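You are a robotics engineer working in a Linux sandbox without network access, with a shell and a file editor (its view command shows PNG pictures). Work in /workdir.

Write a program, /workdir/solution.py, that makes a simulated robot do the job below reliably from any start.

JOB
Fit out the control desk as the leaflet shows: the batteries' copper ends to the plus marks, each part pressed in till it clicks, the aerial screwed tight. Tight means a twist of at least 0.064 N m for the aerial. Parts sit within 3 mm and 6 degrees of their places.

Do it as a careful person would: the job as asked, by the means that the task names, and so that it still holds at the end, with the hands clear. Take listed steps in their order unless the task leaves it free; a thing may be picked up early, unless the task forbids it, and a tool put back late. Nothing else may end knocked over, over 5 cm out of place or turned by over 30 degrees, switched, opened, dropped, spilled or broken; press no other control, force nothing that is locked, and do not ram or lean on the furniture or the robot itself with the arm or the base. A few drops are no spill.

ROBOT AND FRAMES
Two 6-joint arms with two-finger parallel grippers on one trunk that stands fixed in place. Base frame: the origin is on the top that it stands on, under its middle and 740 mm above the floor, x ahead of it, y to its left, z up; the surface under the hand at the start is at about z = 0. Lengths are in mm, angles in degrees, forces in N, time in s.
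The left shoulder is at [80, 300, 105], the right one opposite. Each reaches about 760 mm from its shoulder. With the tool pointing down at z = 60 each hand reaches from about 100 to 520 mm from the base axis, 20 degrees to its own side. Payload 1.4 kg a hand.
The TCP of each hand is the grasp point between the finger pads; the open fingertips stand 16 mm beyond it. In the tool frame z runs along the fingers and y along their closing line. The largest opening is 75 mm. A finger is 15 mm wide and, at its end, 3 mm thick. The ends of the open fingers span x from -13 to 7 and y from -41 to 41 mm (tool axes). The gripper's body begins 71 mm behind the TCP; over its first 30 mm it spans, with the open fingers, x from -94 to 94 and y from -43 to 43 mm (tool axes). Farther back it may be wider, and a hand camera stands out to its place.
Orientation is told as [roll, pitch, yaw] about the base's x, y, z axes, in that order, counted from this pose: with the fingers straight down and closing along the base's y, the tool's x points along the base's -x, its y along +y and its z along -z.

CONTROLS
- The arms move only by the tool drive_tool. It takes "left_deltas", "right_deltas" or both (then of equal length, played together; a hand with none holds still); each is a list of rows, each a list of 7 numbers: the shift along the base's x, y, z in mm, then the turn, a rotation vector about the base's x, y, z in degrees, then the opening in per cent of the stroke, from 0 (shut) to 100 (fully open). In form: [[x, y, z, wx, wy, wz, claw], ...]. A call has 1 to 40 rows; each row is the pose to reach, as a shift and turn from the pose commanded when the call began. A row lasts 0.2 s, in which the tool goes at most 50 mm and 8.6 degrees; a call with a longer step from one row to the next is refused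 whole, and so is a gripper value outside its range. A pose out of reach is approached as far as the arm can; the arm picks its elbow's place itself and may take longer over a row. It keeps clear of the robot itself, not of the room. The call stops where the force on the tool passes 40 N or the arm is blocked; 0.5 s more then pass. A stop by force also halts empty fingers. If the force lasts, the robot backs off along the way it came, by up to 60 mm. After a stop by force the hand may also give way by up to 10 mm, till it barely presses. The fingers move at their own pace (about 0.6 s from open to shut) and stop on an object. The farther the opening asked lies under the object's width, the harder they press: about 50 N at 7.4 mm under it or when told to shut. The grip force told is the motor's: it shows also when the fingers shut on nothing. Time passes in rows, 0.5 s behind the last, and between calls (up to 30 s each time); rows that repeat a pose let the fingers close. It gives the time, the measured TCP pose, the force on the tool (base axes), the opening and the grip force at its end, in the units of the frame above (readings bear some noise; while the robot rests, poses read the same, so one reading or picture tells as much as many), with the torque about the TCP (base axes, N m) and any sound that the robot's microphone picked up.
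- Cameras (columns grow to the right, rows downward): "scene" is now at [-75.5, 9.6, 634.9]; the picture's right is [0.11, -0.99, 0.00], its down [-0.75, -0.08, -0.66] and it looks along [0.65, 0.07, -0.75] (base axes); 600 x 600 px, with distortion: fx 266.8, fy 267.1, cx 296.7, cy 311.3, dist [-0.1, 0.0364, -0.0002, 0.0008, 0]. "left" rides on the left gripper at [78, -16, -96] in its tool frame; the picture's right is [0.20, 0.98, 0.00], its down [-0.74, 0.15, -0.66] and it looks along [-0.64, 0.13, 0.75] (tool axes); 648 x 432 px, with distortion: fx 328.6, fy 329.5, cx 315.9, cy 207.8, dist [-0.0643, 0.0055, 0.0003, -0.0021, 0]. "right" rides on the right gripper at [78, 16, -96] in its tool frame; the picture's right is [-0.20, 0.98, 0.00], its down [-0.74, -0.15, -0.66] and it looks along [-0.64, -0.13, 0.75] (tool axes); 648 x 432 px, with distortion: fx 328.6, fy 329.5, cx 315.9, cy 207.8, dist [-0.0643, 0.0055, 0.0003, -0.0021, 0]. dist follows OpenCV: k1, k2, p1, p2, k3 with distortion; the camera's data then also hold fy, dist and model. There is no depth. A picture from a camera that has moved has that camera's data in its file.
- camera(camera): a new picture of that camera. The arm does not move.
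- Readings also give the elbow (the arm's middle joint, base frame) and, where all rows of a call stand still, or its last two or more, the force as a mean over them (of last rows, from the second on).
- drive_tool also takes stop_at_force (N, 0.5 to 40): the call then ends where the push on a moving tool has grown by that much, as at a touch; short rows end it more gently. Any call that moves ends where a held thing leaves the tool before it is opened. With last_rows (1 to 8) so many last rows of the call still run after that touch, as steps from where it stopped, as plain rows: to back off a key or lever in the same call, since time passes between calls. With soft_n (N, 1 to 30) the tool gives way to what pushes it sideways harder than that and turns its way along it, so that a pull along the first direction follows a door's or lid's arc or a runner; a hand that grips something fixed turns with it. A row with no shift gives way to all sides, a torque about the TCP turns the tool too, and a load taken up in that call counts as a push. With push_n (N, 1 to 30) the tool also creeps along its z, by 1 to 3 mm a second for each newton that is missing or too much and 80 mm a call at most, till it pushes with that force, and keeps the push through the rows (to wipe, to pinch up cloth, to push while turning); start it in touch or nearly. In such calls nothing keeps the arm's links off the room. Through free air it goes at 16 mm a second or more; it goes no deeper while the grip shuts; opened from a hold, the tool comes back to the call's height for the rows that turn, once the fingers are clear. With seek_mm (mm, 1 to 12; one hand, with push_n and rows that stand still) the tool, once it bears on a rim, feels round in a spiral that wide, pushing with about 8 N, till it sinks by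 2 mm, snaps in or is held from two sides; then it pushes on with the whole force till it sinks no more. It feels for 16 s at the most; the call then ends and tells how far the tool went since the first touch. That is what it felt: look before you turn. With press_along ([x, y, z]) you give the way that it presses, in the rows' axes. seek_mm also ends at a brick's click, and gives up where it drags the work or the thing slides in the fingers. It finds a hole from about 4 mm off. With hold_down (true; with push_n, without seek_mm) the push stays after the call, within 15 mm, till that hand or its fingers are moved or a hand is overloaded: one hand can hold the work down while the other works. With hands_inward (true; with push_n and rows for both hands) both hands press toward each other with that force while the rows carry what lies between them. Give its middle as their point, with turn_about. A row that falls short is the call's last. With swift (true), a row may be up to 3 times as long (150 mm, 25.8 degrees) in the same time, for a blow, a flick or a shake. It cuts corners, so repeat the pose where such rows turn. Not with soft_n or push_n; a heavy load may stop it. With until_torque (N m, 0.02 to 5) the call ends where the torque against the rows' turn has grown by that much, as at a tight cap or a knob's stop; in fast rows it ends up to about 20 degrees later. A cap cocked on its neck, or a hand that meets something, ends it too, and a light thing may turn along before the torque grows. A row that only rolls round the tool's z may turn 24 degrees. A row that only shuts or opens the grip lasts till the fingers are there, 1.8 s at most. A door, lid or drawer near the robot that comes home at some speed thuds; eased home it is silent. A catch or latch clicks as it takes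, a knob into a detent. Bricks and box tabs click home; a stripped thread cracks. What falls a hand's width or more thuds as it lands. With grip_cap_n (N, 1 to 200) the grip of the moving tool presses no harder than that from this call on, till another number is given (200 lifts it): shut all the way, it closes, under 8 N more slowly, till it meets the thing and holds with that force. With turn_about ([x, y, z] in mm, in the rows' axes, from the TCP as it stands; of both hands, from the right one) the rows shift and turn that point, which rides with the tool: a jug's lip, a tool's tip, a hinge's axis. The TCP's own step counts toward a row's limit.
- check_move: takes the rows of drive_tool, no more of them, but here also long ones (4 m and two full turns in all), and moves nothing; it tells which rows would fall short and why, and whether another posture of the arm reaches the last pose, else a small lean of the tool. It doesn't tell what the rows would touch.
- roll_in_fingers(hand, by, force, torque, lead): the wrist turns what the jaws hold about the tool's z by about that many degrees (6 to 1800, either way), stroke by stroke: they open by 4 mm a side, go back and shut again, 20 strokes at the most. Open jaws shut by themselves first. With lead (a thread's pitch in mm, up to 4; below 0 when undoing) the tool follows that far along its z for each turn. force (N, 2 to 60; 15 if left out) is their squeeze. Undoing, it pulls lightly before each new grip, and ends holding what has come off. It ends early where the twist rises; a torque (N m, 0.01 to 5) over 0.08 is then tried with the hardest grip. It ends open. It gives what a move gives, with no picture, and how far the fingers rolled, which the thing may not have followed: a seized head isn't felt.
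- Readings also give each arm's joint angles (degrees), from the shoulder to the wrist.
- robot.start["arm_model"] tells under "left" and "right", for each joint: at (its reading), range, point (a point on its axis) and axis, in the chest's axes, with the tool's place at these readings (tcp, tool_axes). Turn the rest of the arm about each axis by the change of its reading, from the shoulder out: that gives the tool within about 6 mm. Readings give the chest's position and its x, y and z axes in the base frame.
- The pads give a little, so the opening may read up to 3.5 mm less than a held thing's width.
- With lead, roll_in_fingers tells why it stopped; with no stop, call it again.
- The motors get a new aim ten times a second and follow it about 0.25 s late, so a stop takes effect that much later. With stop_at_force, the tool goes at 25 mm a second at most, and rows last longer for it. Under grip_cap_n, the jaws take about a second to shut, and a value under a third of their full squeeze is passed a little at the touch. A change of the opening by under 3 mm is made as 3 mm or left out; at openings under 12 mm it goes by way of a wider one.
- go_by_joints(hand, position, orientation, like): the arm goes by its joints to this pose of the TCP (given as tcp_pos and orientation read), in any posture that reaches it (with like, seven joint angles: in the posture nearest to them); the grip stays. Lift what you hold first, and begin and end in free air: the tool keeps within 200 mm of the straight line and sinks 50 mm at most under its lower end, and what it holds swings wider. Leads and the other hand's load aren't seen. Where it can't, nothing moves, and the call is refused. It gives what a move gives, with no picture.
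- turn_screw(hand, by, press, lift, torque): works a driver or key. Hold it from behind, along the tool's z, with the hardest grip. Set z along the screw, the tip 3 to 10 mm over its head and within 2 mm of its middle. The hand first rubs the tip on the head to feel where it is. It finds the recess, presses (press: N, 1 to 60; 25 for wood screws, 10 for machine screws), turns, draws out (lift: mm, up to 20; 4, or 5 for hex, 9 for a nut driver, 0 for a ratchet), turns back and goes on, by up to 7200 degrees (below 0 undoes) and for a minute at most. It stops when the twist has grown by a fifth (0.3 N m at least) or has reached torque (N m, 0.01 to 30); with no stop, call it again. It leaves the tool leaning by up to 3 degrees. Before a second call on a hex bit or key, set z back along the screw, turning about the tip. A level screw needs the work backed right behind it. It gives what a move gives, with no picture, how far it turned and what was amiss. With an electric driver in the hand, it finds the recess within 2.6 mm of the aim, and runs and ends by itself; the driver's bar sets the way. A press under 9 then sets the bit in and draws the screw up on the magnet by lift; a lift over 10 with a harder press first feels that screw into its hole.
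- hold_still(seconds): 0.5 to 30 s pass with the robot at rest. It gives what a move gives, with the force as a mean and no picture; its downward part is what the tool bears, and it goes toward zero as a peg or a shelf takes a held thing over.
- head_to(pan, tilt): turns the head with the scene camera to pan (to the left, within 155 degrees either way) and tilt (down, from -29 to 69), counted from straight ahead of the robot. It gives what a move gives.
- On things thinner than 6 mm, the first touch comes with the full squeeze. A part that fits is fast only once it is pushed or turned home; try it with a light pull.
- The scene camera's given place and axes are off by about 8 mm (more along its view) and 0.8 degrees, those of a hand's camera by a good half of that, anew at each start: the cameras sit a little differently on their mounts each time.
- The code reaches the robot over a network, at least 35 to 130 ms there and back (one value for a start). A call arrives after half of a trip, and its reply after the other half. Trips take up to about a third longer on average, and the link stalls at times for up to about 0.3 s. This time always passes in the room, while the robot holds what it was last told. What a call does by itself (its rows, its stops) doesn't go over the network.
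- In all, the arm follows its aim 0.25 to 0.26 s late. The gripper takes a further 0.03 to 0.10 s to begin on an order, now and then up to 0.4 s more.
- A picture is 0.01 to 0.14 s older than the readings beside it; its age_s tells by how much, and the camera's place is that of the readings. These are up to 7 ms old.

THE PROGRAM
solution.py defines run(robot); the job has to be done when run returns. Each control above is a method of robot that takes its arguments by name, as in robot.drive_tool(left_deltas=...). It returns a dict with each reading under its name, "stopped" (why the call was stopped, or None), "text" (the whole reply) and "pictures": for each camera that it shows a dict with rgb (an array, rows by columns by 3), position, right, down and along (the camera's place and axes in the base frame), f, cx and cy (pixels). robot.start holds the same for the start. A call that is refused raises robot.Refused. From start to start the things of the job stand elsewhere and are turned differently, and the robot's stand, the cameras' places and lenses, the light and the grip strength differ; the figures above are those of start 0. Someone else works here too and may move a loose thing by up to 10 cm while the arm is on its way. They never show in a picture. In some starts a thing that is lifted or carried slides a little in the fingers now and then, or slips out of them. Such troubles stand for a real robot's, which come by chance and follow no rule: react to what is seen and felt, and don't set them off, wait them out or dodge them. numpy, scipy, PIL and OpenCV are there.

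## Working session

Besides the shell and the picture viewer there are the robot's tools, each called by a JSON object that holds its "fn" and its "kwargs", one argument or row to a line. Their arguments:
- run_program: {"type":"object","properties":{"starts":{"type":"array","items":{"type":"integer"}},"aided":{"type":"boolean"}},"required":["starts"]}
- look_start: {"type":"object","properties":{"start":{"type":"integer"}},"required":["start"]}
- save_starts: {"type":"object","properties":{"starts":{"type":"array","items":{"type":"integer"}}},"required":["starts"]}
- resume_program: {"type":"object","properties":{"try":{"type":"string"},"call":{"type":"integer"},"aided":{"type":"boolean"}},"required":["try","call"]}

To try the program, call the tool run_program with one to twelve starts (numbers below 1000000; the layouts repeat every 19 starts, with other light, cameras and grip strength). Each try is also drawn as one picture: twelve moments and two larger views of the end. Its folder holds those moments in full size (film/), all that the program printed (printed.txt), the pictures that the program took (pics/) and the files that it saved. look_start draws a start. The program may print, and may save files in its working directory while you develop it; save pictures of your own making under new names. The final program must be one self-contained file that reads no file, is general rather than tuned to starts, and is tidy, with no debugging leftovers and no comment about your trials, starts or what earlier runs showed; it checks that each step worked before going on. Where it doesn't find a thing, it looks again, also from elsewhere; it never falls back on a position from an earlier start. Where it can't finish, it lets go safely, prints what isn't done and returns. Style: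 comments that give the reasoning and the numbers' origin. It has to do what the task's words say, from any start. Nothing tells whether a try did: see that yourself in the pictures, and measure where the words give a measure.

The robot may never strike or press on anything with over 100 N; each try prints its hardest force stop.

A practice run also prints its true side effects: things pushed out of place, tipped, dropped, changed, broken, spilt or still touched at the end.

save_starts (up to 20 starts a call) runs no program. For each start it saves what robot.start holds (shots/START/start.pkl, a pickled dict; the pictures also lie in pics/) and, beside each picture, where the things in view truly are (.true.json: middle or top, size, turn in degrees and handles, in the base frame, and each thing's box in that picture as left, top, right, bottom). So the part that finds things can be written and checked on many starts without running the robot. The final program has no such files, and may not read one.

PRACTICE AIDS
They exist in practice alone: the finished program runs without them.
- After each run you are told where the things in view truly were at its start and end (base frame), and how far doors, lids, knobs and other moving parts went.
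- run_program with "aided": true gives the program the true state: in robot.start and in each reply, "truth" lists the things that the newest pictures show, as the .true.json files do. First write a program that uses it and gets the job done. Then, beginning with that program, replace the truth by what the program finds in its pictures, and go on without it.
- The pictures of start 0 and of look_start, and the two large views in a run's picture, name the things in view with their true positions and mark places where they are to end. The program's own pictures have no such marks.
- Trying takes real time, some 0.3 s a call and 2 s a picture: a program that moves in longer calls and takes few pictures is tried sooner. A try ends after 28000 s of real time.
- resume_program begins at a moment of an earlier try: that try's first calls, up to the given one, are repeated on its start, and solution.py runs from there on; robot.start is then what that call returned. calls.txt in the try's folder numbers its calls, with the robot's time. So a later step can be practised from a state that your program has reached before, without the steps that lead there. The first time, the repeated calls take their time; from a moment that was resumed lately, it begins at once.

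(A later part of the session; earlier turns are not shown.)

```bash
cd /workdir; cat src/45_desk.py src/47_parts.py src/48_finding.py
```

```text
# ---------------------------------------------------------------------------
# The control desk. Its frame: the middle of its top face, x toward KEY and PITCH,
# y toward the row of sockets. Sizes were measured from hand-camera pictures.
# ---------------------------------------------------------------------------

BOARD_TOP = 9.0
DESK_HEIGHT = 38.0
DESK_TOP = BOARD_TOP + DESK_HEIGHT
DESK_HALF = (117.0, 67.0)
BAY, BAY_HALF, BAY_FLOOR = (0.0, -18.0), (59.0, 39.0), -22.0
COVER_TOP = 2.8
CRADLES = [(x, y) for y in (-1.0, -35.0) for x in (-28.0, 28.0)]
STICK_POCKETS = [(-89.0, -18.0), (89.0, -18.0)]
AERIAL_STUD, RADIO_POCKET, TRIM_SHAFT, KEY_HOLE = (-90.0, 44.0), (-32.0, 44.0), (34.0, 44.0), (88.0, 44.0)
DESK_BLOCKS = [((-117, -59), (-67, 67), 0), ((59, 117), (-67, 67), 0), ((-59, 59), (-67, -57), 0), ((-59, 59), (21, 67), 0),
               ((-59, 59), (-57, 21), BAY_FLOOR)]  # four round the bay and one under it: x, y, top
DESK_BODY = [block(x, y, (2 - DESK_HEIGHT, top - 0.5), "pale") for x, y, top in DESK_BLOCKS]
DESK_BULK = ([box(np.eye(4), x, y, (-DESK_HEIGHT, top)) for x, y, top in DESK_BLOCKS]
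             + [drum(shift(*TRIM_SHAFT), 4, (0, 14)), drum(shift(*AERIAL_STUD), 4, (0, 11))])


class DeskOutline:
    """The desk's rims and printed marks."""

    def __init__(self):
        self.bay_covered = False
        self.top = Edges.joined(
            [Edges.rectangle((*centre, 0), (16, 16), "darker", 3.0) for centre in STICK_POCKETS]
            + [Edges.rectangle((*RADIO_POCKET, 0), (22, 11), "darker", 3.0),
               Edges.circle((*KEY_HOLE, 0), 9.3, "red", 24),
               Edges.rectangle((0, 0, 0), DESK_HALF, "any", 6.0, 7.0)])
        self.bay = Edges.rectangle((*BAY, 0), BAY_HALF, "darker", 4.0)
        self.marks = Edges.joined([Edges.rectangle((*centre, -21.7), (22.9, 5.86), "darker", 4.0) for centre in CRADLES])

    def edges(self, eye):
        if self.bay_covered:
            return self.top
        points = self.marks.points
        at_rim = points + (eye - points) * (-points[:, 2] / (eye[2] - points[:, 2]))[:, None]
        return Edges.joined([self.top, self.bay, self.marks[(abs(at_rim[:, :2] - BAY) < np.array(BAY_HALF) - 1).all(1)]])


def desk_pose(x, y, yaw):
    return shift(x, y, DESK_TOP) @ rot_z(yaw)


def desk_from_above(view, board):
    """The desk's rough (x, y, yaw) in a wide picture, by its pale top with the bay in it, and a score."""
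    def template(local):
        beyond = (abs(local) - DESK_HALF).max(1)
        top = (beyond < 0) & (abs(local - BAY) > BAY_HALF).any(1)
        return np.where(top, 1.0, np.where(beyond < 0, -0.2, -0.7 * (beyond < 16)))

    # The search ends short of the board's far edge, as the leaflet behind it is pale too.
    pose, score = match_plan(view, view.like("pale"), board @ shift(z=DESK_HEIGHT), ((-230, 130), (-310, 310)),
                             template, np.arange(0, 360, 4.0))
    # The outline looks the same turned by half a turn; the rims inside tell the two apart.
    pose = desk_pose(*pose[:2, 3], heading(pose[:2, 0]))
    fits = [fit(DeskOutline(), pose @ rot_z(flip), [view], [10, 10, 0.1, 0.1, 0.1, 4], (3, 2, 1.5)) for flip in (0, 180)]
    pose = max(fits, key=lambda f: f.count).pose
    return np.array([*pose[:2, 3], heading(pose[:2, 0])]), score


def search_desk(model, view, pose, span, turn):
    """Fits the desk in a hand's picture where it may be off by span mm and turn degrees."""
    points, _, normals, _ = view.edges_of(model, pose)
    points, normals = points[::2] - pose[:3, 3], normals[::2]
    across = np.arange(-span, span + 0.1, 3.0)
    shifts = np.stack(grid(across, across, [-8.0, 0.0, 8.0]), 1)
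    field, starts = edge_field(view, 2.5), []
    for yaw in np.arange(-turn, turn + 0.1, 2.5):
        scores = edge_scores(view, field, view.project(apply(rot_z(yaw), points) + pose[:3, 3] + shifts[:, None]), normals)
        starts += [(scores[k], np.r_[shifts[k], 0, 0, yaw]) for k in np.argsort(-scores)[:3]]
    starts.sort(key=lambda s: -s[0])
    return max((fit(model, nudged(pose, step), [view], [10, 10, 10, 4, 4, 4], (10, 7, 4, 3, 2)) for _, step in starts[:6]),
               key=lambda f: f.count)


def desk_balance(view, desk):
    """The gains that make the desk's bare top grey in this camera."""
    pixels = view.project(apply(desk, np.c_[(*grid(np.arange(-110, 111, 10.0), (-62, 26, 62)), np.zeros(69))]))
    return neutralising(view.lookup(view.picture["rgb"], pixels[view.shows(pixels)]))


def plus_evidence(view, desk):
    """For each cradle, how much more copper-coloured its printed battery is at the +x end than at the other."""
    x, y = grid(np.arange(9.0, 22.0, 1.5), (-4.5, -3, 3, 4.5))  # beside the white signs
    eye, evidence = apply(inverse(desk), [view.eye])[0], []
    for cradle in CRADLES:
        points = np.array([np.c_[end * x, y, np.zeros(len(x))] for end in (1, -1)]) + (*cradle, BAY_FLOOR)
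        at_rim = points + (eye - points) * (-BAY_FLOOR / (eye[2] - BAY_FLOOR))
        pixels = view.project(apply(desk, points))
        copper = view.lookup(np.maximum(view.like("copper"), view.like("orange")), pixels)
        copper *= view.shows(pixels) & (abs(at_rim[..., :2] - BAY) < BAY_HALF).all(-1)
        evidence.append(copper[0].mean() - copper[1].mean())
    return np.array(evidence)


class Calibration:
    """A Kalman filter for where the hands truly are, fed by their views of the desk.

    The tool's true pose differs from the read one mainly by a steady offset of each joint,
    plus a small shift of the arm's base. The desk's (x, y, yaw) is estimated along with them.
    """

    SLOTS = {"left": slice(0, 9), "right": slice(9, 18)}
    DESK = slice(18, 21)

    def __init__(self, desk):
        self.state = np.r_[np.zeros(18), desk]
        # The desk's first pose comes from the scene camera, whose place is only known roughly.
        self.cover = np.diag(np.square([1, 1, 1, 2.5, 2.5, 2.5, 4, 4, 2] * 2 + [15, 15, 2]))

    @property
    def desk(self):
        return desk_pose(*self.state[self.DESK])

    def move_desk(self, pose):
        self.state[self.DESK] = *pose[:2, 3], heading(pose[:2, 0])

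    def tool(self, hand, q, state=None):
        """The true tool pose at the read joint angles q."""
        own = (self.state if state is None else state)[self.SLOTS[hand]]
        return shift(*own[6:]) @ forward(hand, q + own[:6])

    def joints(self, hand, tool):
        """The joint angles that are read when the tool truly is at this pose."""
        own = self.state[self.SLOTS[hand]]
        return solve(hand, shift(*-own[6:]) @ tool) - own[:6]

    def learn(self, hand, q, seen):
        """Takes in the desk as fitted in a picture that was placed by the present calibration."""
        tool = self.tool(hand, q)

        def miss(state):
            return gap(tool @ inverse(self.tool(hand, q, state)) @ desk_pose(*state[self.DESK]), seen.pose)

        # Steady offsets explain the readings to about 0.6 mm and 0.15 degrees.
        noise = np.linalg.inv(seen.information + 1e-3 * np.eye(6)) + np.diag(np.square([0.7] * 3 + [0.17] * 3))
        state = self.state
        for _ in range(2):
            now = miss(state)
            slope = np.stack([(now - miss(state + 0.01 * e)) / 0.01 for e in np.eye(21)], 1)
            expected = slope @ self.cover @ slope.T + noise
            innovation = now + slope @ (state - self.state)
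            gain = self.cover @ slope.T @ np.linalg.inv(expected)
            state = self.state + gain @ innovation
        surprise = innovation @ np.linalg.solve(expected, innovation)
        self.state, self.cover = state, self.cover - gain @ slope @ self.cover
        return surprise


# ---------------------------------------------------------------------------
# The parts. Each has its own frame, with z up as it sits on the desk. Outlines were
# fitted to hand-camera pictures from several sides; they are true to about 0.2 mm.
# ---------------------------------------------------------------------------

STILL = np.eye(4)
PAD_X = -1.0  # the middle of the pads near the tips


def grasp(point, yaw, tilt, reach):
    """The tool's pose on a part, closing on point; the tips end reach beyond it."""
    return shift(*point) @ rot_z(yaw) @ rot_y(tilt) @ TOOL_DOWN @ shift(-PAD_X, 0, reach - TIP)


def grasps(points, yaws, tilts, reaches, width):
    return [(grasp(*choice), width) for choice in itertools.product(points, yaws, tilts, reaches)]


def endwise(length):
    """The grasps that take a lying part by its top and its foot."""
    return [(shift(z=length / 2) @ rot_x(90) @ tool, width) for tool, width in grasps([(0, 0, 0)], (0, 180), (0,), (4.0,), length)]


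def spread_out(points, spacing):
    """Some of the points, such that none of the others is farther than spacing from one."""
    chosen, distance = [], norm(points - points.mean(0)) + spacing
    while distance.max() > spacing:
        chosen.append(points[distance.argmax()])
        distance = np.minimum(distance, norm(points - chosen[-1])) if len(chosen) > 1 else norm(points - chosen[0])
    return np.array(chosen)


class Kind:
    """What is known of one kind of part.

    solids: the first has the colour that is looked for first. bulk: its boxes, for keeping clear.
    rests: the ways it can lie on level ground, the usual ones first. steady: which of them to set it down in.
    twins: turns that leave it the same for gripping and fitting.
    holds: (tool pose, width) of the grasps with which it can be fitted. spare: those that only serve to move it.
    lip: the height of a foot that isn't part of its outline.
    """

    def __init__(self, name, solids, bulk, rests, twins, holds, spare=(), creases=False, lid=False, lip=0.0, steady=(0, 1)):
        self.name, self.bulk, self.twins, self.lip = name, bulk, np.array(twins), lip
        self.shape, self.colour = Shape(solids, creases, lid), solids[0].colour
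        self.mark = np.concatenate([solid.corners for solid in solids if solid.colour == self.colour])
        self.middle = middle_of(self.shape.corners)
        self.centre = np.average([middle_of(solid.corners) for solid in solids], 0, [solid.volume for solid in solids])  # of mass
        self.rests = [rest @ shift(*-self.middle) for rest in rests]
        self.rests = [shift(z=lip - apply(rest, self.shape.corners)[:, 2].min()) @ rest for rest in self.rests]
        self.steady = [rest for order, rest in enumerate(self.rests) if order in steady]
        self.holds, self.widths = (np.array(column) for column in zip(*holds, *spare))
        self.fitting = len(holds)
        self.rims = np.concatenate([solid.samples[::2, 0] for solid in solids])
        self.skin = spread_out(np.concatenate([solid.samples[:, 0] for solid in solids]), 7.0)
        self.spheres = np.c_[self.skin, np.ones(len(self.skin))]
        self.fill = [(solid.colour, spread_out(0.7 * solid.samples[:, 0] + 0.3 * solid.corners.mean(0), 5.0))
                     for solid in solids]


def lying(solid):
    return Solid(apply(rot_y(90), solid.corners), solid.colour)


ALL_ROUND = rot_z(np.arange(0, 360, 15))
SQUARE = (0, 90, 180, 270)


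def either_way(*angles):
    return sorted({sign * angle for angle in angles for sign in (1, -1)}, key=abs)


BATTERY = Kind(
    "battery",
    [lying(lathed([(7.9, 6.8), (23.2, 6.8), (23.7, 6.3)], "copper")), lying(lathed([(-25, 6.3), (-24.5, 6.8), (7.9, 6.8)], "dark"))],
    [drum(rot_y(90), 7, (-25, 25))], [STILL], rot_x([0, 8, -8, 16, -16]),
    grasps([(0, 0, 0)], (0, 180), either_way(0, 12, 24), (4.0,), 14.0),
    spare=grasps([(0, 0, 0)], (90, 270), either_way(0, 20, 40), (3.0,), 50.0)
    + grasps([(-14, 0, 0), (14, 0, 0)], (0, 180), either_way(0, 20, 40), (3.0,), 14.0))
COVER = Kind(
    "battery cover",
    [block((-62, 62), (-42, 42), (6.2, 9), "slate"), block((-21.7, 21.7), (-6.5, 6.5), (9, 21.8), "slate")],
    [box(STILL, (-62, 62), (-42, 42), (0, 9)), box(STILL, (-22, 22), (-6.5, 6.5), (9, 22))], [STILL], rot_z([0, 180]),
    grasps([(0, 0, 17)], (0, 180), either_way(0, 12, 24), (4.5,), 13.0),
    spare=grasps([(0, 0, 17)], (90, 270), either_way(0, 20, 40), (4.0,), 43.4), creases=True, lip=6.2)
RADIO = Kind(
    "radio module",
    [chamfered((-21.6, 21.6), (-10.6, 10.6), (0, 34), 2.2, 0.7, "blue"), chamfered((-15, -9), (5, 15.1), (0, 33.7), 2.0, 0, "blue")],
    [box(STILL, (-21.6, 21.6), (-10.6, 10.6), (0, 34)), box(STILL, (-15, -9), (10, 15.1), (0, 34))],
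    [STILL, rot_x(90), rot_y(-8.4) @ rot_x(-90), rot_y(90), rot_y(-90), rot_x(180)], [STILL],
    grasps([(0, 0, 26)], (90, 270), either_way(0, 18, 35, 45, 55), (6.0,), 43.2)
    + grasps([(0, 0, 17)], (90, 270), either_way(70, 90, 110), (5.0,), 43.2)
    + grasps([(6, 0, 26)], (0,), either_way(0, 15), (8.0,), 21.2) + grasps([(11, 0, 26)], (180,), either_way(0, 15), (8.0,), 21.2),
    creases=True, lid=True)
KNOB = Kind(
    "trim knob",
    [lathed([(3, 11.8), (16.6, 11.8), (19, 10.7)], "green"), lathed([(0, 13.1), (2.4, 13.1), (4, 11.8)], "green")],
    [drum(STILL, 12, (0, 19))], [STILL, rot_x(95), rot_x(180)], ALL_ROUND,
    grasps([(0, 0, 12)], (0,), either_way(0, 15, 30, 45, 55, 90), (6.0,), 23.6), lid=True)
PLUG = Kind(
    "arming plug",
    [lathed([(17, 7.1), (30, 7.1)], "red"), lathed([(28.5, 7.1), (30.2, 8.8), (34.1, 8.8), (36, 6.7)], "red"),
     lathed([(13, 8.6), (16, 8.6), (17.5, 7.1)], "red"), lathed([(0, 3), (1, 3.9), (13, 3.9)], "gold")],
    [drum(STILL, 8.8, (13, 36)), drum(STILL, 4, (0, 13))], [STILL, rot_x(90.5), rot_x(180)], ALL_ROUND,
    grasps([(0, 0, 32)], (0,), either_way(0, 15, 30), (8.0,), 17.6)
    + grasps([(0, 0, 32)], (0,), either_way(45, 55, 70, 90, 110), (4.5,), 17.6),
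    spare=grasps([(0, 0, 15)], (0,), either_way(60, 90, 120), (4.0,), 17.2) + endwise(36.0), lid=True, steady=(1,))  # upright only in its stand
JOYSTICK = Kind(
    "joystick module",
    [lathed([(44.2, 4), (46.2, 7.9), (53.5, 7.9), (56, 5.4)], "orange"), chamfered((-15.6, 15.6), (-15.6, 15.6), (0, 24.5), 1.5, 0, "dark"),
     lathed([(24.5, 11), (28.5, 8.3), (31, 3.5)], "dark")],
    [box(STILL, (-15.6, 15.6), (-15.6, 15.6), (0, 24.5)), drum(STILL, 8, (24.5, 56))], [STILL, rot_x(90)], rot_z(SQUARE),
    grasps([(0, 0, 21)], (0,), either_way(0, 15), (4.5,), 31.2)
    + grasps([(0, 0, 17)], (0,), either_way(30, 40, 50, 60, 75, 90, 110), (7.0,), 31.2),
    spare=endwise(56.0))
AERIAL = Kind(
    "aerial",
    [lathed([(0, 8.1), (0.9, 8.9), (14, 8.9)], "gold"), lathed([(14, 7), (30.8, 6.9), (35.8, 5)], "dark"),
     lathed([(30.8, 5.05), (88, 3.95), (92, 2.4)], "dark")],
    [drum(STILL, 9, (0, 31)), drum(STILL, 5, (31, 92))], [STILL, rot_x(93.6)], ALL_ROUND,
    grasps([(0, 0, 27)], (0,), (0,), (4.0,), 14.0),  # only from straight above can it be felt onto its stud
    spare=grasps([(0, 0, 25)], (0,), either_way(40, 45, 50, 70, 90), (4.0,), 14.0)
    + grasps([(0, 0, 44)], (0,), either_way(70, 90), (2.5,), 9.6))
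KINDS = (BATTERY, COVER, RADIO, KNOB, PLUG, JOYSTICK, AERIAL)  # in the leaflet's order


class Seat:
    """A part's place on the desk. depth: how far above it the part meets its socket."""

    def __init__(self, kind, place, height, depth):
        self.kind, self.local, self.depth = kind, shift(*place, height), depth
        self.filled = False


def all_seats():
    return ([Seat(BATTERY, place, -13, 10) for place in CRADLES]
            + [Seat(COVER, BAY, -6.2, 6.2), Seat(RADIO, RADIO_POCKET, -14, 14), Seat(KNOB, TRIM_SHAFT, 2.5, 11.5),
               Seat(PLUG, KEY_HOLE, -13, 13)]
            + [Seat(JOYSTICK, place, -14, 14) for place in STICK_POCKETS] + [Seat(AERIAL, AERIAL_STUD, 3, 8)])


# ---------------------------------------------------------------------------
# Finding a loose part: blobs of its colour, then guesses at how it lies, then edge fits
# ---------------------------------------------------------------------------


class Ground:
    """What parts lie on: the table, and terraces on it given as (pose of the top, half sizes)."""

    def __init__(self, *terraces):
        self.terraces = terraces
        self.levels = [0.0] + [pose[2, 3] for pose, _ in terraces]

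    def height(self, points):
        flat = points.reshape(-1, 3)
        height = np.zeros(len(flat))
        for pose, half in self.terraces:
            height[(abs(apply(inverse(pose), flat)[:, :2]) < half).all(1)] = pose[2, 3]
        return height.reshape(points.shape[:-1])

    def lift(self, kind, poses):
        """How far a part at each of the poses has to go up (or down) to just touch what is under it."""
        points = apply(poses, kind.rims)
        height = self.height(points)
        under = height < apply(poses, [kind.middle])[..., 2] + 5  # anything higher is a wall beside it
        return (np.where(under, height, 0.0) + kind.lip - points[..., 2]).max(-1)


def come_to_rest(kind, pose, ground):
    """Lowers a part that lies level onto the ground, or tips it over an edge."""
    centre = apply(pose, [kind.centre])[0]
    tips = [STILL]
    if np.ptp(ground.height(apply(pose, kind.rims))) > 0:
        tips += [rot_z(way) @ rot_y(angle) @ rot_z(-way) for angle in range(2, 22, 2)
                 for way in heading(pose[:2, 0]) + np.array((0, 180) if kind is BATTERY else SQUARE)]
    poses = shift(*centre) @ np.array(tips) @ shift(*-centre) @ pose
    lift = ground.lift(kind, poses)
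    return shift(z=lift.min()) @ poses[lift.argmin()]


def colour_match(view, kind, poses):
    """For each pose, how well the picture has the part's colours where they would be."""
    matches = []
    for colour in dict(kind.fill):
        pixels = view.project(apply(poses, np.concatenate([points for own, points in kind.fill if own == colour])))
        shown = view.shows(pixels)
        matches.append(((view.lookup(view.like(colour), pixels) * shown).sum(-1) + 0.5) / (shown.sum(-1) + 1))
    return np.mean(matches, 0)


# The word on the radio's top, a millimetre to each character.
RADIO_LABEL = ("#####....#....####...#...###..",
               "##.##...###...##.##..#..##.##.",
               "#...##..###...#...#######...##",
               "#####..#####..#...#######...##",
               "#####..#####..#...####.##...##",
               "#..##..##..#####.##..#..##.##.",
               "#...#..#...#..####...#...###..")


def label_match(view, pose):
    """The correlation of the picture with the word on the radio's top; 0 if that face doesn't show."""
    ink = np.array([[letter == "#" for letter in row] for row in RADIO_LABEL], float)
    y, x = grid(np.arange(3, -4, -1), np.arange(-14.5, 15))
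    points = np.c_[x, y, np.full(len(x), 34)]
    shown = view.sees(apply(pose, points))
    if unit(view.eye - apply(pose, points).mean(0)) @ pose[:3, 2] < 0.2 or shown.mean() < 0.5:
        return 0.0
    slips = shift(*grid(*[np.arange(-2, 2.1, 0.5)] * 2))  # the pose may be that far off
    rgb = view.lookup(view.rgb, view.project(apply(pose @ slips, points[shown])))
    return np.corrcoef(ink.ravel()[shown], rgb[..., 0] / (rgb[..., 2] + 0.02))[0, 1:].max()


def right_way_round(view, pose):
    """The radio's outline is nearly the same four ways round; the word on its top tells them apart."""
    fits = [fit_loose(view, RADIO, pose @ shift(z=17) @ turn @ shift(z=-17), 4.0)
            for turn in (STILL, rot_x(180), rot_y(180), rot_z(180))]
    matches = [label_match(view, each.pose) for each in fits]
    if max(matches) > 0.5:
        return [fits[np.argmax(matches)]]
    for each in fits:  # a bare end face is the underside; with neither end in view it stays in doubt
        facing = unit(view.eye - apply(each.pose, [RADIO.middle])[0]) @ each.pose[:3, 2]
        legible = norm(view.eye - pose[:3, 3]) < 260 and each.pose[2, 2] > -0.5
        each.score *= np.interp(facing * legible, [-0.45, -0.25, 0.25, 0.45], [0.85, 0.55, 0.55, 0.3])
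    return fits


def judged(view, kind, found):
    """Adds a score of 0..1 to a fit: edges found and colours met, less where much of the part is hidden."""
    seen = view.sees(apply(found.pose, kind.skin)).mean()
    found.score = found.share * min(1.0, colour_match(view, kind, found.pose) / 0.75) * ramp(seen, 0.1, 0.6)
    found.view = view
    return found


def fit_loose(view, kind, pose, reach=5.0):
    """Fits a part that rests on something. reach: how many mm it may be off."""
    tipped = min(angle_between(pose[2, :3], rest[2, :3]) for rest in kind.rests) > 1.5
    lean = 4.0 if tipped else 1.0
    pixels = max(3.0, reach * view.focal[0] / norm(pose[:3, 3] - view.eye))
    return judged(view, kind, fit(kind.shape, pose, [view], [10, 10, 2.5, lean, lean, 15], (pixels, pixels / 2 + 1, 2.5, 2)))


def blobs(view, kind):
    """The pixels of each patch of the part's colour that has about the right size."""
    mask = (view.like(kind.colour) > 0.45) & (view.blocked == 0)
    mask = cv2.morphologyEx(mask.astype(np.uint8), cv2.MORPH_CLOSE, np.ones((5, 5), np.uint8))
    for outline in cv2.findContours(mask, cv2.RETR_EXTERNAL, cv2.CHAIN_APPROX_SIMPLE)[0]:
        area, pixels = cv2.contourArea(outline), outline[:, 0].astype(float)
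        if area > 6:
            spot = view.on_plane([pixels.mean(0)], 20.0)
            distance = norm(spot[0] - view.eye)
            full = np.prod(np.sort(np.ptp(kind.mark, axis=0))[1:]) * (view.focal[0] / distance) ** 2
            if 0.1 * full < area < 3.5 * full and distance < 900:
                yield pixels


COMPASS = rot_z(np.arange(0, 360, 30))[:, :2, 0]


def guesses(view, kind, blob, rest, ground, height):
    """The likeliest poses of a part that lies so on ground of this height, if the blob is its mark."""
    reach = (blob @ COMPASS.T).max(0)
    middle = 2 * reach @ COMPASS / len(COMPASS)
    ray = view.rays([middle])[0]
    poses = rot_z(np.arange(0, 360, 10)) @ rest
    marks = apply(poses, [middle_of(kind.mark)])[:, 0]
    spot = view.on_plane([middle], marks[0, 2] + height)
    if height not in ground.height(spot + np.c_[10 * COMPASS, np.zeros(len(COMPASS))]):
        return
    poses[:, :3, 3] += spot - marks
    misfit = abs((view.project(apply(poses, kind.mark)) @ COMPASS.T).max(1) - reach).mean(1) / np.ptp(blob, axis=0).mean()
    match = colour_match(view, kind, poses) - misfit
    peaks = np.flatnonzero((match >= np.roll(match, 1)) & (match >= np.roll(match, -1)) & (match > 0.35))
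    for pose in poses[peaks[np.argsort(-match[peaks])][:3 if kind is RADIO else 1]]:
        rested = come_to_rest(kind, pose, ground)
        yield shift(*ray[:2] * (rested - pose)[2, 3] / ray[2]) @ rested


def find_loose(view, kind, ground, wanted):
    """Fits for the parts of this kind that lie on the ground, at places for which wanted() holds."""
    if kind is COVER:
        return find_cover(view, ground, wanted)
    found = []
    for blob in blobs(view, kind):
        if not wanted(view.on_plane([blob.mean(0)] * 3, np.array([10.0, 35.0, 60.0]))).any():
            continue
        fits = []
        for (order, rest), height in itertools.product(enumerate(kind.rests), ground.levels):
            for pose in guesses(view, kind, blob, rest, ground, height):
                if wanted(apply(pose, [kind.middle]))[0]:
                    fits.append(fit_loose(view, kind, pose))
                    fits[-1].score *= 1.0 if order < 2 else 0.9  # the odd ways only come of a fall
        if not fits:
            continue
        best = max(fits, key=lambda f: f.score * f.count**0.3)
        if kind is RADIO:
            fits = right_way_round(view, best.pose)
        elif kind is JOYSTICK and best.pose[2, 2] > 0.9:  # its round cap says nothing of its turn
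            fits += [fit_loose(view, kind, best.pose @ rot_z(turn)) for turn in (22, 45, 68)]
        found.append(max(fits, key=lambda f: f.score * f.count**0.3))
    return found


def find_cover(view, ground, wanted):
    """The cover is nearly the mat's colour, so its guesses come from its outline."""
    rim = Edges.rectangle((0, 0, 9), (62, 42), "any", 12.0)
    plate = np.c_[(*grid((-45, -15, 15, 45), (-28, 28)), np.full(8, 9))]
    x, y = grid(np.arange(40, 560, 6.0), np.arange(-520, 520, 6.0))
    spots = np.c_[x, y, np.zeros(len(x))]
    spots[:, 2] = np.where(ground.height(spots) > BOARD_TOP, DESK_TOP, BOARD_TOP)  # it spans the bay
    spots = spots[view.sees(spots + 20 * UP) & wanted(spots) & (norm(spots - view.eye) < 520)]
    slate = cv2.blur(view.like("slate"), (9, 9))
    spots = spots[view.lookup(slate, view.project(spots + 15 * UP)) > 0.25]
    if not len(spots):
        return []
    field, starts = edge_field(view, 2.0), []
    for turn in rot_z(np.arange(0, 180, 5)):
        points = apply(turn, rim.points) + spots[:, None]
        pixels = view.project(points)
        along = unit(view.project(points + apply(turn, rim.along)) - pixels)
        scores = edge_scores(view, field, pixels, along[..., ::-1] * [1, -1])
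        scores *= view.lookup(slate, view.project(apply(turn, plate) + spots[:, None])).mean(1) + 0.3
        starts.append((scores.max(), shift(*spots[scores.argmax()]) @ turn))
    starts.sort(key=lambda start: -start[0])
    fits = [fit_loose(view, COVER, rested, 7.0) for _, pose in starts[:3] for rested in (pose, come_to_rest(COVER, pose, ground))]
    return [max(fits, key=lambda f: f.score)]


def slide(x, z, swing):
    """How a part can move between flat pads, which pinch it 8 mm beyond the TCP."""
    return shift(x, 0, z + 8) @ rot_y(swing) @ shift(z=-8)


SLIDES = [slide(*move) for move in ((0, 0, 0), (5, 0, 0), (-5, 0, 0), (0, 5, 0), (0, -5, 0), (0, 10, 0))]
SLIDES += [slide(0, 0, swing) for swing in either_way(7, 15, 28)]
WIDE_SWINGS = [slide(0, 0, swing) for swing in either_way(42, 56, 70, 85)]


def support(view, model, pose):
    """-1..1: each rim that is there speaks for the pose, each wrong colour just inside or outside of one against it."""
    _, pixels, normals, colours = view.edges_of(model, pose)
    if len(pixels) < 8:
        return -1.0
    found, clear = view.nearest_edges(pixels, normals, colours, 2)
    evidence = clear * ramp(abs(found), 1.4, 0.6)
    for colour in set(colours) - {"any", "slate"}:
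        chosen = colours == colour
        inside, outside = ([pixels[chosen] + way * k * normals[chosen] for k in (2, 3.5)] for way in (-1, 1))
        # Glints and shade spoil the colour inside a true rim. Outside it much is dark, and the desk has marks in the parts' colours.
        own, shaded = (view.lookup(view.like(each), np.array(inside)).max(0) for each in (colour, "dark"))
        beyond = view.lookup(view.like(colour), np.array(outside)).min(0) * (colour != "dark" and not view.blockers)
        against = (1 - evidence[chosen]) * (1 - own) * (1 - 0.7 * shaded)
        evidence[chosen] = (evidence[chosen] * (0.3 + 0.7 * own) - against) * (1 - beyond) - 0.4 * beyond
    return evidence.sum() / (len(evidence) + 3)


def edges_on(view, kind, pose):
    """A model of whatever edges show on a part in this picture: rims, creases, print and glints."""
    field = edge_field(view, 0.8)
    pixels = np.argwhere(cv2.Canny(np.uint8(180 * np.sqrt(view.rgb.mean(2).clip(0, 2))), 25, 50, L2gradient=True))[::2, ::-1].astype(float)
    outline = view.project(apply(pose, kind.shape.corners))
    pixels = pixels[view.shows(pixels) & (abs(pixels - middle_of(outline)) < np.ptp(outline, axis=0) / 2 + 3).all(1)]
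    if not len(pixels):
        return kind.shape
    camera = inverse(pose) @ view.pose
    rays = view.rays(pixels) @ pose[:3, :3]
    crossings = np.array([solid.crossing(camera[None, :3, 3], rays, 0.6) for solid in kind.shape.solids])
    depth = np.where(crossings[:, 0] < crossings[:, 1], crossings[:, 0], np.inf).min(0)
    across = unit(view.lookup(field, pixels)) @ camera[:3, :2].T
    hit = depth < np.inf
    return Outline(Edges(camera[:3, 3] + depth[hit, None] * rays[hit], np.cross(across, rays)[hit], across[hit], "any"))


def find_in_hand(view, kind, in_hand, earlier):
    """How a part lies in the fingers, from a view in the tool's frame.

    earlier: the views in which it lay as in_hand says. Gives its pose, the support for that, and whether it has moved.
    """
    def fitted(views, start, mm):
        spread = [mm, 0.2, mm, 0.3, 2 * mm, 0.3] if earlier else [mm, 0.7, mm, 1.5, 2 * mm, 1.5]
        return fit(kind.shape, start, views, spread, (3 * mm + 2, 2 * mm + 1, 3, 2)).pose

    def best(merit, poses, doubt):
        return max(poses, key=lambda pose: merit(pose) - doubt(norm(apply(pose, kind.skin) - apply(in_hand, kind.skin)).mean()))

    def outline(pose):
        return support(view, kind.shape, pose)

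    poses = [fitted([view], in_hand, 1.2)]
    for moves, enough in ((SLIDES, 0.8), (WIDE_SWINGS, 0.25)):
        if max(map(outline, poses)) < enough:
            poses += [fitted([view], move @ in_hand, 2.5) for move in moves]
    if not earlier:
        pose = best(outline, poses, lambda mm: min(0.025 * mm, 0.25))
        return pose, outline(pose), True
    # Holes and marks behind a part offer edges of its own shape, so a move has to carry along all that was seen on it.
    marks = edges_on(earlier[-1], kind, in_hand)
    poses += [fit(marks, pose, [view], [1, 0.1, 1, 0.1, 2, 0.1], (3, 2)).pose for pose in [in_hand, *poses]]
    pose = best(lambda pose: outline(pose) + 1.5 * support(view, marks, pose), [in_hand, *poses],
                lambda mm: min(0.06 * mm, 0.12 + 0.01 * mm, 0.25) + 0.06 * (mm > 0))
    if pose is not in_hand:
        return pose, outline(pose), True
    # It lies still, so all its pictures, with their different backgrounds, bear on one pose.
    views = [*earlier[:2], *earlier[2:][-1:], view]

    def overall(pose):
        return np.mean([support(each, kind.shape, pose) for each in views])

    pose = best(overall, [in_hand, fitted(views, best(overall, poses, lambda mm: 0.015 * mm), 1.0)], lambda mm: 0.015 * mm)
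    return pose, overall(pose), False
```

```bash
cd /workdir; cat src/50_space.py src/55_arm.py src/60_bench.py
```

```text
# ---------------------------------------------------------------------------
# Keeping clear: the arm is a set of spheres (x, y, z, radius), all else is boxes and drums
# ---------------------------------------------------------------------------

FAR = 40.0  # clearances are only told apart up to here

# One finger, with y counted from its pad: points on its skin near the tip, spheres farther up.
# It is a broad blade, flat toward the camera and flaring to a heel on the other side.
FINGER_SPHERES = np.array(
    [(x, y, z, 0.0) for z, back, thick in ((16, -4.2, 2.7), (7, -12, 4.3), (-2, -19.5, 5.9), (-12, -28, 7.6))
     for x in (FRONT, (FRONT + back) / 2, back) for y in (0, thick)]
    + [(x, r, z, r + 2) for z, back, r in ((-24, -41, 6.5), (-38, -60, 9.0), (-54, -80, 13.0))
       for x in np.linspace(FRONT - r, back + r, 3)]
    + [(-88, y, -57, 8.0) for y in (6, 21)])
BODY_SPHERES = np.array(
    [(x, y, -75, 17.0) for x in (-79, -44, -9) for y in (-30, 0, 30)]
    + [(-44, 0, z, 33.0) for z in (-110, -145, -180)] + [(-82, 0, -98, 17.0), (20, 0, -128, 20.0)])


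def carried(pose, spheres):
    centres = apply(pose, spheres[:, :3])
    return np.concatenate([centres, np.broadcast_to(spheres[:, 3:], centres.shape[:-1] + (1,))], -1)


def hand_spheres(hand, width):
    fingers = [(FINGER_SPHERES + [0, width / 2, 0, 0]) * [1, side, 1, 1] for side in (-1, 1)]
    return np.concatenate([*fingers, BODY_SPHERES, [(88, -18 * SIDE[hand], -108, 20.0), (54, -11 * SIDE[hand], -119, 16.0)]])


def link_spheres(hand, q):
    """Spheres along the forearm and the wrist."""
    _, elbow, pitch, _, _ = link_frames(hand, q)
    forearm = np.array([(x, 0, FOREARM[1], 38.0) for x in np.linspace(60, FOREARM[0], 5)])
    return np.concatenate([carried(elbow, forearm), carried(pitch, np.array([(40, 0, 20, 36.0), (65, 0, 68, 46.0)]))], -2)


def clearance(spheres, boxes, far=FAR):
    """The least distance from a set of spheres, or from each set of a stack, to any of the boxes; far at the most."""
    flat = spheres.reshape(-1, 4)
    room, low, bottom = np.full(len(flat), float(far)), np.arange(len(flat)), flat[:, 2] - flat[:, 3]
    extents = [abs(pose[:3, :3]) @ half[[0, -2, -1]] + far for pose, half in boxes]
    for (pose, half), extent in sorted(zip(boxes, extents), key=lambda each: -each[0][0][2, 3] - each[1][2]):
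        middle = pose[:3, 3]
        low = low[bottom[low] < middle[2] + extent[2]]  # the boxes come tallest first
        near = low[abs(flat[low, 1] - middle[1]) - flat[low, 3] < extent[1]]
        near = near[abs(flat[near, 0] - middle[0]) - flat[near, 3] < extent[0]]
        local = (flat[near, :3] - middle) @ pose[:3, :3]
        beyond = (abs(local) if len(half) == 3 else np.c_[norm(local[:, :2]), abs(local[:, 2])]) - half
        distance = norm(np.maximum(beyond, 0)) + np.minimum(beyond.max(1), 0) - flat[near, 3]
        room[near] = np.minimum(room[near], distance)
    return room.reshape(spheres.shape[:-1]).min(-1)


def arm_boxes(hand, q):
    """Boxes round an arm that stands still."""
    shoulder, elbow, pitch, yaw, tool = link_frames(hand, q)
    return [box(shoulder, (-45, 45), (-50, 50), (0, UPPER_ARM + 45)), box(elbow, (0, 280), (-45, 45), (-20, 100)),
            box(pitch, (0, 115), (-45, 45), (-45, 100)), box(tool, (-95, 110), (-65, 65), (-170, TIP))]


def own_clearance(hand, q):
    """How far the hand is from where the robot would refuse to bring it nearer to itself. Three balls
    and the robot's parts as rods are fitted to the answers of check_move, good to about 15 mm."""
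    shoulder, *_, tool = link_frames(hand, q)
    balls = carried(tool, np.array([(-28, 0, -72, 92.0), (74, -17 * SIDE[hand], -120, 59), (-10, 0, 0, 60)]))
    centres, foot = balls[..., :3], BASE[hand]

    def beside(points, low, high):
        return norm(points - np.clip(points, low, high))

    upper_arm = beside(apply(inverse(shoulder), centres), (9, 0, 2), (9, 0, UPPER_ARM))
    base, plate = beside(centres - foot, (0, 0, 0), (0, 0, 72)) - 19, beside(centres - foot, (0, -85, 30), (0, 85, 30))
    pole, beam = beside(centres, (-27, 0, 0), (-27, 0, 700)), beside(centres, (0, -300, 12), (0, 300, 12))
    return (np.min([upper_arm, base, plate, pole, beam], 0) - balls[..., 3]).min(-1)


TABLE = box(np.eye(4), (-300, 900), (-900, 900), (-100, 0))
CAMERA_POLE = drum(np.eye(4), 45, (0, 700))
BASE_PLATES = [box(shift(*foot), (-37, 37), (-100, 100), (0, 10)) for foot in BASE.values()]
ARM_FEET = [([lathed([(0, 40), (130, 40)], "dark", sides=8)], shift(*foot)) for foot in BASE.values()]


# ---------------------------------------------------------------------------
# Moving one arm. Poses handed to an Arm are true ones; it turns them into readings.
# ---------------------------------------------------------------------------

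ROW_MM, ROW_DEGREES = 42.0, 8.0  # a little under what one row may do
JOINT_STIFFNESS = np.array([80.0, 140.0, 70.0, 10.0, 10.0, 10.0])  # N m / rad, from pressing on a firm top


def poses_between(start, end, mm, degrees):
    """Evenly spaced poses on the straight way to end, the last being end."""
    step = gap(start, end)
    count = int(max(1, np.ceil(norm(step[:3]) / mm), np.ceil(norm(step[3:]) / degrees)))
    return [nudged(start, step * (k + 1) / count) for k in range(count)]


def joints_between(hand, start, end):
    """Joint angles on the straight way through joint space, one row apart."""
    probe = forward(hand, np.linspace(start, end, 9))
    turns = np.degrees(Rotation.from_matrix(probe[1:, :3, :3] @ np.swapaxes(probe[:-1, :3, :3], 1, 2)).magnitude())
    rows = 8 * max(norm(np.diff(probe[:, :3, 3], axis=0)).max() / ROW_MM, turns.max() / ROW_DEGREES)
    return np.linspace(start, end, int(np.ceil(max(rows, abs(end - start).max() / 12, 1))) + 1)[1:]


class Setback(Exception):
    """A step didn't work out; the job goes on from whatever is seen next."""


class Stopped(Setback):
    """A call ended before its last row."""


class OutOfReach(Setback):
    pass


class Arm:
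    def __init__(self, robot, hand, calibration):
        self.robot, self.hand, self.calibration = robot, hand, calibration
        self.mount, self.balance = nominal_mount(hand), np.ones(3)
        self.opening = OPEN  # as asked for
        self.load = None  # the Thing in the fingers
        self.in_hand = STILL  # its pose in the tool's frame
        self.earlier = []  # how it has been seen to lie there
        self.sounds = []
        self.note(robot.start)
        self.aim = self.read  # the commanded pose, which the rows count from

    def listen(self, reply):
        self.sounds += [line for line in reply.get("text", "").splitlines() if line.startswith("heard")]
        return reply

    @property
    def clicked(self):
        return any(word in sound for sound in self.sounds for word in ("snap", "click"))

    def note(self, reply):
        self.read = shift(*reply[self.hand + "_tcp_pos"])
        turn = Rotation.from_euler("xyz", reply[self.hand + "_orientation"], degrees=True)
        self.read[:3, :3] = turn.as_matrix() @ TOOL_DOWN[:3, :3]
        self.q = solve(self.hand, self.read)
        self.width = reply[self.hand + "_gripper_width"]
        self.force, self.moment = np.array(reply[self.hand + "_wrist_force"]), np.array(reply[self.hand + "_moment"])

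    @property
    def tool(self):
        return self.calibration.tool(self.hand, self.q)

    def reading_for(self, tool):
        reading = forward(self.hand, self.calibration.joints(self.hand, tool))
        if not np.isfinite(reading).all():
            raise OutOfReach("a pose is out of reach")
        return reading

    def spheres(self, opening=0.0):
        """The hand and what it holds, in the tool's frame."""
        own = hand_spheres(self.hand, max(self.width, opening))
        return own if self.load is None else np.r_[own, carried(self.in_hand, self.load.kind.spheres)]

    def rows(self, aims):
        return [[*map(float, gap(self.aim, aim)), 100 * self.opening / OPEN] for aim in aims]

    def play(self, aims, opening=None, **options):
        """Drives through the aims, one a row. The fingers go to a new opening half way."""
        aims = [pose for a, b in zip([self.aim, *aims], aims) for pose in poses_between(a, b, 48.0, 8.4)]
        kept = len(aims) // 2
        while len(aims):
            rows = self.rows(aims[:40])
            if opening is not None and kept < len(rows):
                self.opening = float(np.clip(opening, 0, OPEN))
                rows[max(kept, 0):] = self.rows(aims[max(kept, 0):40])
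            # A rotation vector wraps round at half a turn, so a call ends before that.
            count = next((k for k, row in enumerate(rows) if norm(row[3:6]) > 170), len(rows))
            reply = self.listen(self.robot.drive_tool(**{self.hand + "_deltas": rows[:count]}, **options))
            self.note(reply)
            self.aim, aims, kept = aims[count - 1], aims[count:], kept - count
            if reply["stopped"]:
                self.aim = self.read
                raise Stopped(reply["stopped"])
            if "out of reach" in reply["text"]:
                self.aim = self.read
                raise OutOfReach("the arm fell short of a pose")

    def along(self, route):
        """The aims along a route of read joint angles."""
        route = [solve(self.hand, self.aim), *route]
        return forward(self.hand, np.concatenate([joints_between(self.hand, a, b) for a, b in zip(route, route[1:])]))

    def follow(self, route, opening=None):
        """Drives through free air."""
        self.play(self.along(route), opening)
        mm, degrees = apart(self.aim, self.read)
        if mm > 6 or degrees > 2.5:  # more than friction explains: an earlier stop has moved the commanded pose
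            self.aim = self.read

    def allows(self, aims):
        """Whether the robot itself would go through these aims. It only has to be asked near its own body."""
        if own_clearance(self.hand, solve(self.hand, np.array(aims))).min() > 45:
            return True
        return "short" not in self.listen(self.robot.check_move(**{self.hand + "_deltas": self.rows(aims)}))["text"]

    def can_pass(self, route, tools):
        """Whether it would follow the route and then go through these poses."""
        aims = self.along(route)
        return self.allows([*aims[::-1][::len(aims) // 30 + 1][::-1], *self.reading_for(tools)])

    def straight(self, tool, mm=12.0):
        self.play(poses_between(self.aim, self.reading_for(tool), mm, 5.0))

    def ease(self, tool, steps):
        """Goes to the pose in a few short calls. Friction leaves the hand a millimetre or two
        off its command, so each call also makes up for most of the last one's miss."""
        start, way = self.read, gap(self.read, self.reading_for(tool))
        for done in range(steps):
            miss = gap(self.read, nudged(start, way * done / steps))
            self.play(poses_between(self.aim, nudged(self.aim, way / steps + 0.7 * miss), 6.0, 3.0))
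        log("    ease miss", gap(self.tool, tool))  #DEV

    def lower(self, most):
        """Goes straight down in short steps until the hand no longer follows. Friction alone can hold back one step, but not two."""
        heights = [np.inf, self.read[2, 3]]
        for _ in np.arange(0, most, 2.5):
            self.play([shift(z=-2.5) @ self.aim])
            heights.append(self.read[2, 3])
            if heights[-3] - heights[-1] < 2.0:
                break

    def pushing(self, aim, force):
        """The command that makes the soft joints push the held part straight down while the hand stays at aim."""
        q = solve(self.hand, aim)
        tools = forward(self.hand, q + np.r_[np.zeros((1, 6)), 0.1 * np.eye(6)])
        heights = apply(tools @ self.in_hand, [self.load.kind.middle])[:, 0, 2]
        levers = np.degrees(heights[0] - heights[1:]) / 0.1 / 1000  # m
        return forward(self.hand, np.clip(q + np.degrees(force * levers / JOINT_STIFFNESS), JOINT_MIN + 1, JOINT_MAX - 1))

    def grip(self, opening, **options):
        self.play([self.aim], opening, **options)

    def view(self, picture, tool=None):
        tool = self.tool if tool is None else tool
        view = View(picture, tool @ self.mount, self.balance)
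        cover_hand(view, tool, self.width)
        return view

    def look(self):
        return self.view(self.listen(self.robot.camera(camera=self.hand))["pictures"][self.hand])


class Push:
    """A downward push on the held part, from where the arm has been lined up."""

    def __init__(self, arm):
        self.arm, self.rest, self.force = arm, arm.aim, 0.0

    def to(self, force):
        arm = self.arm
        self.rest = shift(z=arm.read[2, 3] - self.rest[2, 3]) @ self.rest  # it follows the part as that sinks
        aims = [arm.aim]
        for step in np.linspace(self.force, force, max(4, int(abs(force - self.force) / 5) + 2))[1:]:
            aims += poses_between(aims[-1], arm.pushing(self.rest, step), 25.0, ROW_DEGREES)
        if force > self.force and not arm.allows(aims):
            raise OutOfReach("the arm can't push there")
        self.force = force
        arm.play(aims[1:] + aims[-1:])

    def release(self):
        """The links bend under a hard push, so the height at rest is only read under a light one."""
        if self.force > 8:
            self.to(2.0)
        self.to(0.0)


# ---------------------------------------------------------------------------
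# What is known of the bench, kept up to date from every picture
# ---------------------------------------------------------------------------

FOUND = 0.42  # least score of a fit that is believed
SURE = 0.6  # from here on it needs no second look


class Thing:
    """A loose part. Its pose rests on the ground as that is known; in its last picture,
    which the arm's sag had placed a little wrongly, it seemed higher by rise."""

    def __init__(self, kind):
        self.kind, self.pose, self.rise = kind, STILL, 0.0
        self.score, self.view, self.range = 0.0, None, np.inf

    @property
    def place(self):
        return apply(self.pose, [self.kind.middle])[0]

    def update(self, found, ground):
        self.rise = -np.clip(ground.lift(self.kind, found.pose), -6, 6)
        self.pose, self.score, self.view = shift(z=-self.rise) @ found.pose, max(self.score, found.score), found.view
        self.range = norm(self.place - found.view.eye)


class Bench:
    def __init__(self, picture):
        view = View(picture, None, neutralising(picture["rgb"]))
        board, board_score = board_from_above(view)
        desk, desk_score = desk_from_above(view, board.pose)
        log("scene", desk, board_score, desk_score)  #DEV
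        if min(board_score, desk_score) < 0.4:
            raise Setback("the board and the desk aren't in view")
        self.board, self.leaflet = level(board.pose, BOARD_TOP), level(leaflet_from_above(view, board.pose).pose, 0.0)
        self.calibration = Calibration(desk)
        self.outline, self.seats, self.things = DeskOutline(), all_seats(), []
        self.plus = np.zeros(len(CRADLES))
        self.surveyed = self.desk_in_doubt = False
        self.spilled = False  # a part has been lost, so the desk's top has to be searched as well
        self.gone = []  # places near which a part has been lost
        self.failures = []  # (hand, tool pose, extra cost) of grasps and fits that went wrong
        self.leeway = 0.0  # by how much all margins have been cut, for a part that can't be taken otherwise

    @property
    def desk(self):
        return self.calibration.desk

    def move_all(self, change):
        """The calibration has shifted the frame in which everything was placed."""
        self.board, self.leaflet = level(change @ self.board, BOARD_TOP), level(change @ self.leaflet, 0.0)
        for thing in self.things:
            thing.pose = change @ thing.pose

    def fitted(self, without=None):
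        return [(seat.kind, self.desk @ seat.local) for seat in self.seats if seat.filled and seat is not without]

    def parts(self, without=None):
        """(kind, pose) of the loose and the fitted parts. without: a Thing or a Seat."""
        return [(thing.kind, thing.pose) for thing in self.things if thing is not without] + self.fitted(without)

    def ground(self):
        bay = self.desk @ shift(*BAY, COVER_TOP if self.outline.bay_covered else BAY_FLOOR)
        return Ground((self.board, BOARD_HALF), *[(self.desk, DESK_HALF), (bay, BAY_HALF)] * self.spilled)

    def floor(self):
        return [TABLE, *placed(self.board, [BOARD_SLAB, *PEGS])]

    def clutter(self, without=None):
        """All that stands on the ground, but for the desk."""
        boxes = [CAMERA_POLE, *BASE_PLATES, *placed(self.board, [STAND_BLOCK, *BESIDE_BOARD]), *placed(self.leaflet, [LEAFLET_SHEET])]
        boxes += [each for kind, pose in self.parts(without) for each in placed(pose, kind.bulk)]
        return boxes if self.surveyed else [*boxes, UNSEEN]

    def obstacles(self, without=None):
        return [TABLE, *placed(self.board, [BOARD_SLAB]), *placed(self.desk, DESK_BULK), *self.clutter(without)]

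    def blockers(self):
        return [(DESK_BODY, self.desk), (STAND_BODY, self.board), (LEAFLET_BODY, self.leaflet)]

    def in_zone(self, points):
        """Which points lie where loose parts can be: on or round the board, and not in a fitted part."""
        inside = (abs(apply(inverse(self.board), points)[:, :2]) < np.add(BOARD_HALF, ZONE_MARGIN)).all(1)
        for kind, pose in self.fitted():
            inside &= norm(points - apply(pose, [kind.middle])) > 11
        return inside

    def loose(self, kind):
        return [thing for thing in self.things if thing.kind is kind]

    def wanting(self, kind, score=0.0):
        """How many parts of this kind are neither fitted nor known this well."""
        return (sum(seat.kind is kind and not seat.filled for seat in self.seats)
                - sum(thing.score >= score for thing in self.loose(kind)))

    def doubt(self, thing):
        thing.score = min(thing.score, FOUND)

    def lose(self, thing, places):
        self.things.remove(thing)
        self.gone += places

    def mark(self, seat, filled):
        seat.filled = filled
        if seat.kind is COVER:
            self.outline.bay_covered = filled

    def read_marks(self, view, desk):
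        self.plus += plus_evidence(view, desk)
        for seat, evidence in zip(self.seats, self.plus):
            seat.local = shift(*seat.local[:3, 3]) @ rot_z(0 if evidence > 0 else 180)

    def absorb(self, view):
        """Follows the known things in a hand's picture, and looks for the missing ones."""
        self.follow_fixtures(view)
        for thing in list(self.things):
            self.follow_thing(view, thing)
        for kind in KINDS:
            if self.wanting(kind, SURE) > 0:
                for found in find_loose(view, kind, self.ground(), lambda points: self.in_zone(points) & view.sees(points)):
                    if found.score > FOUND:
                        self.add(kind, found)

    def follow_fixtures(self, view):
        slight = [3, 3, 1, 0.1, 0.1, 0.5]
        view.blockers = self.blockers()
        board = fit(MAT_OUTLINE, self.board, [view], slight, (10, 6, 3, 2))
        view.blockers = view.blockers[:1]
        leaflet = fit(LEAFLET_OUTLINE, self.leaflet, [view], slight, (10, 6, 3, 2))
        if board.share > 0.5 and board.count > 20:
            self.board = level(board.pose, BOARD_TOP)
        if leaflet.share > 0.5 and leaflet.count > 20:
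            self.leaflet = level(leaflet.pose, 0.0)
        view.blockers = self.blockers()

    def follow_thing(self, view, thing):
        kind, skin = thing.kind, apply(thing.pose, thing.kind.skin)
        distance, shown = norm(thing.place - view.eye), view.sees(skin)
        if distance > 330 or shown.mean() < 0.4:
            return
        found = fit_loose(view, kind, thing.pose, 7.0)
        if found.score > FOUND:
            if distance < max(220, thing.range):
                found.score = min(found.score, thing.score)  # following a fit doesn't settle which way round it is
                thing.update(found, self.ground())
            return
        for other, pose in self.parts(thing):
            shown &= ~hidden_by(other.shape.solids, pose, skin, view.eye, 3.0)
        if shown.mean() > 0.6 and distance < 260:
            log("    doubt", kind.name, thing.place, found.score, colour_match(view, kind, thing.pose))  #DEV
            self.doubt(thing)
            if colour_match(view, kind, thing.pose) < 0.2:
                self.lose(thing, [thing.place])

    def add(self, kind, found):
        place = apply(found.pose, [kind.middle])[0]
        # Two parts can't be in one place; a lying joystick looks a little like a battery.
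        rivals = [thing for thing in self.things if norm(thing.place - place) < (22 if thing.kind is kind else 16)]
        if any(thing.score >= found.score for thing in rivals) or not self.in_zone(place[None])[0]:
            return
        log("    found", kind.name, place, "up", found.pose[2, :3], round(found.score, 2), [t.kind.name for t in rivals])  #DEV
        new = next((thing for thing in rivals if thing.kind is kind), Thing(kind))
        new.update(found, self.ground())
        self.things = [thing for thing in self.things if thing not in rivals] + [new]
        if self.wanting(kind) < 0:  # there are no spare parts, so the weakest is a false or a stale one
            self.things.remove(min(self.loose(kind), key=lambda thing: thing.score))
```

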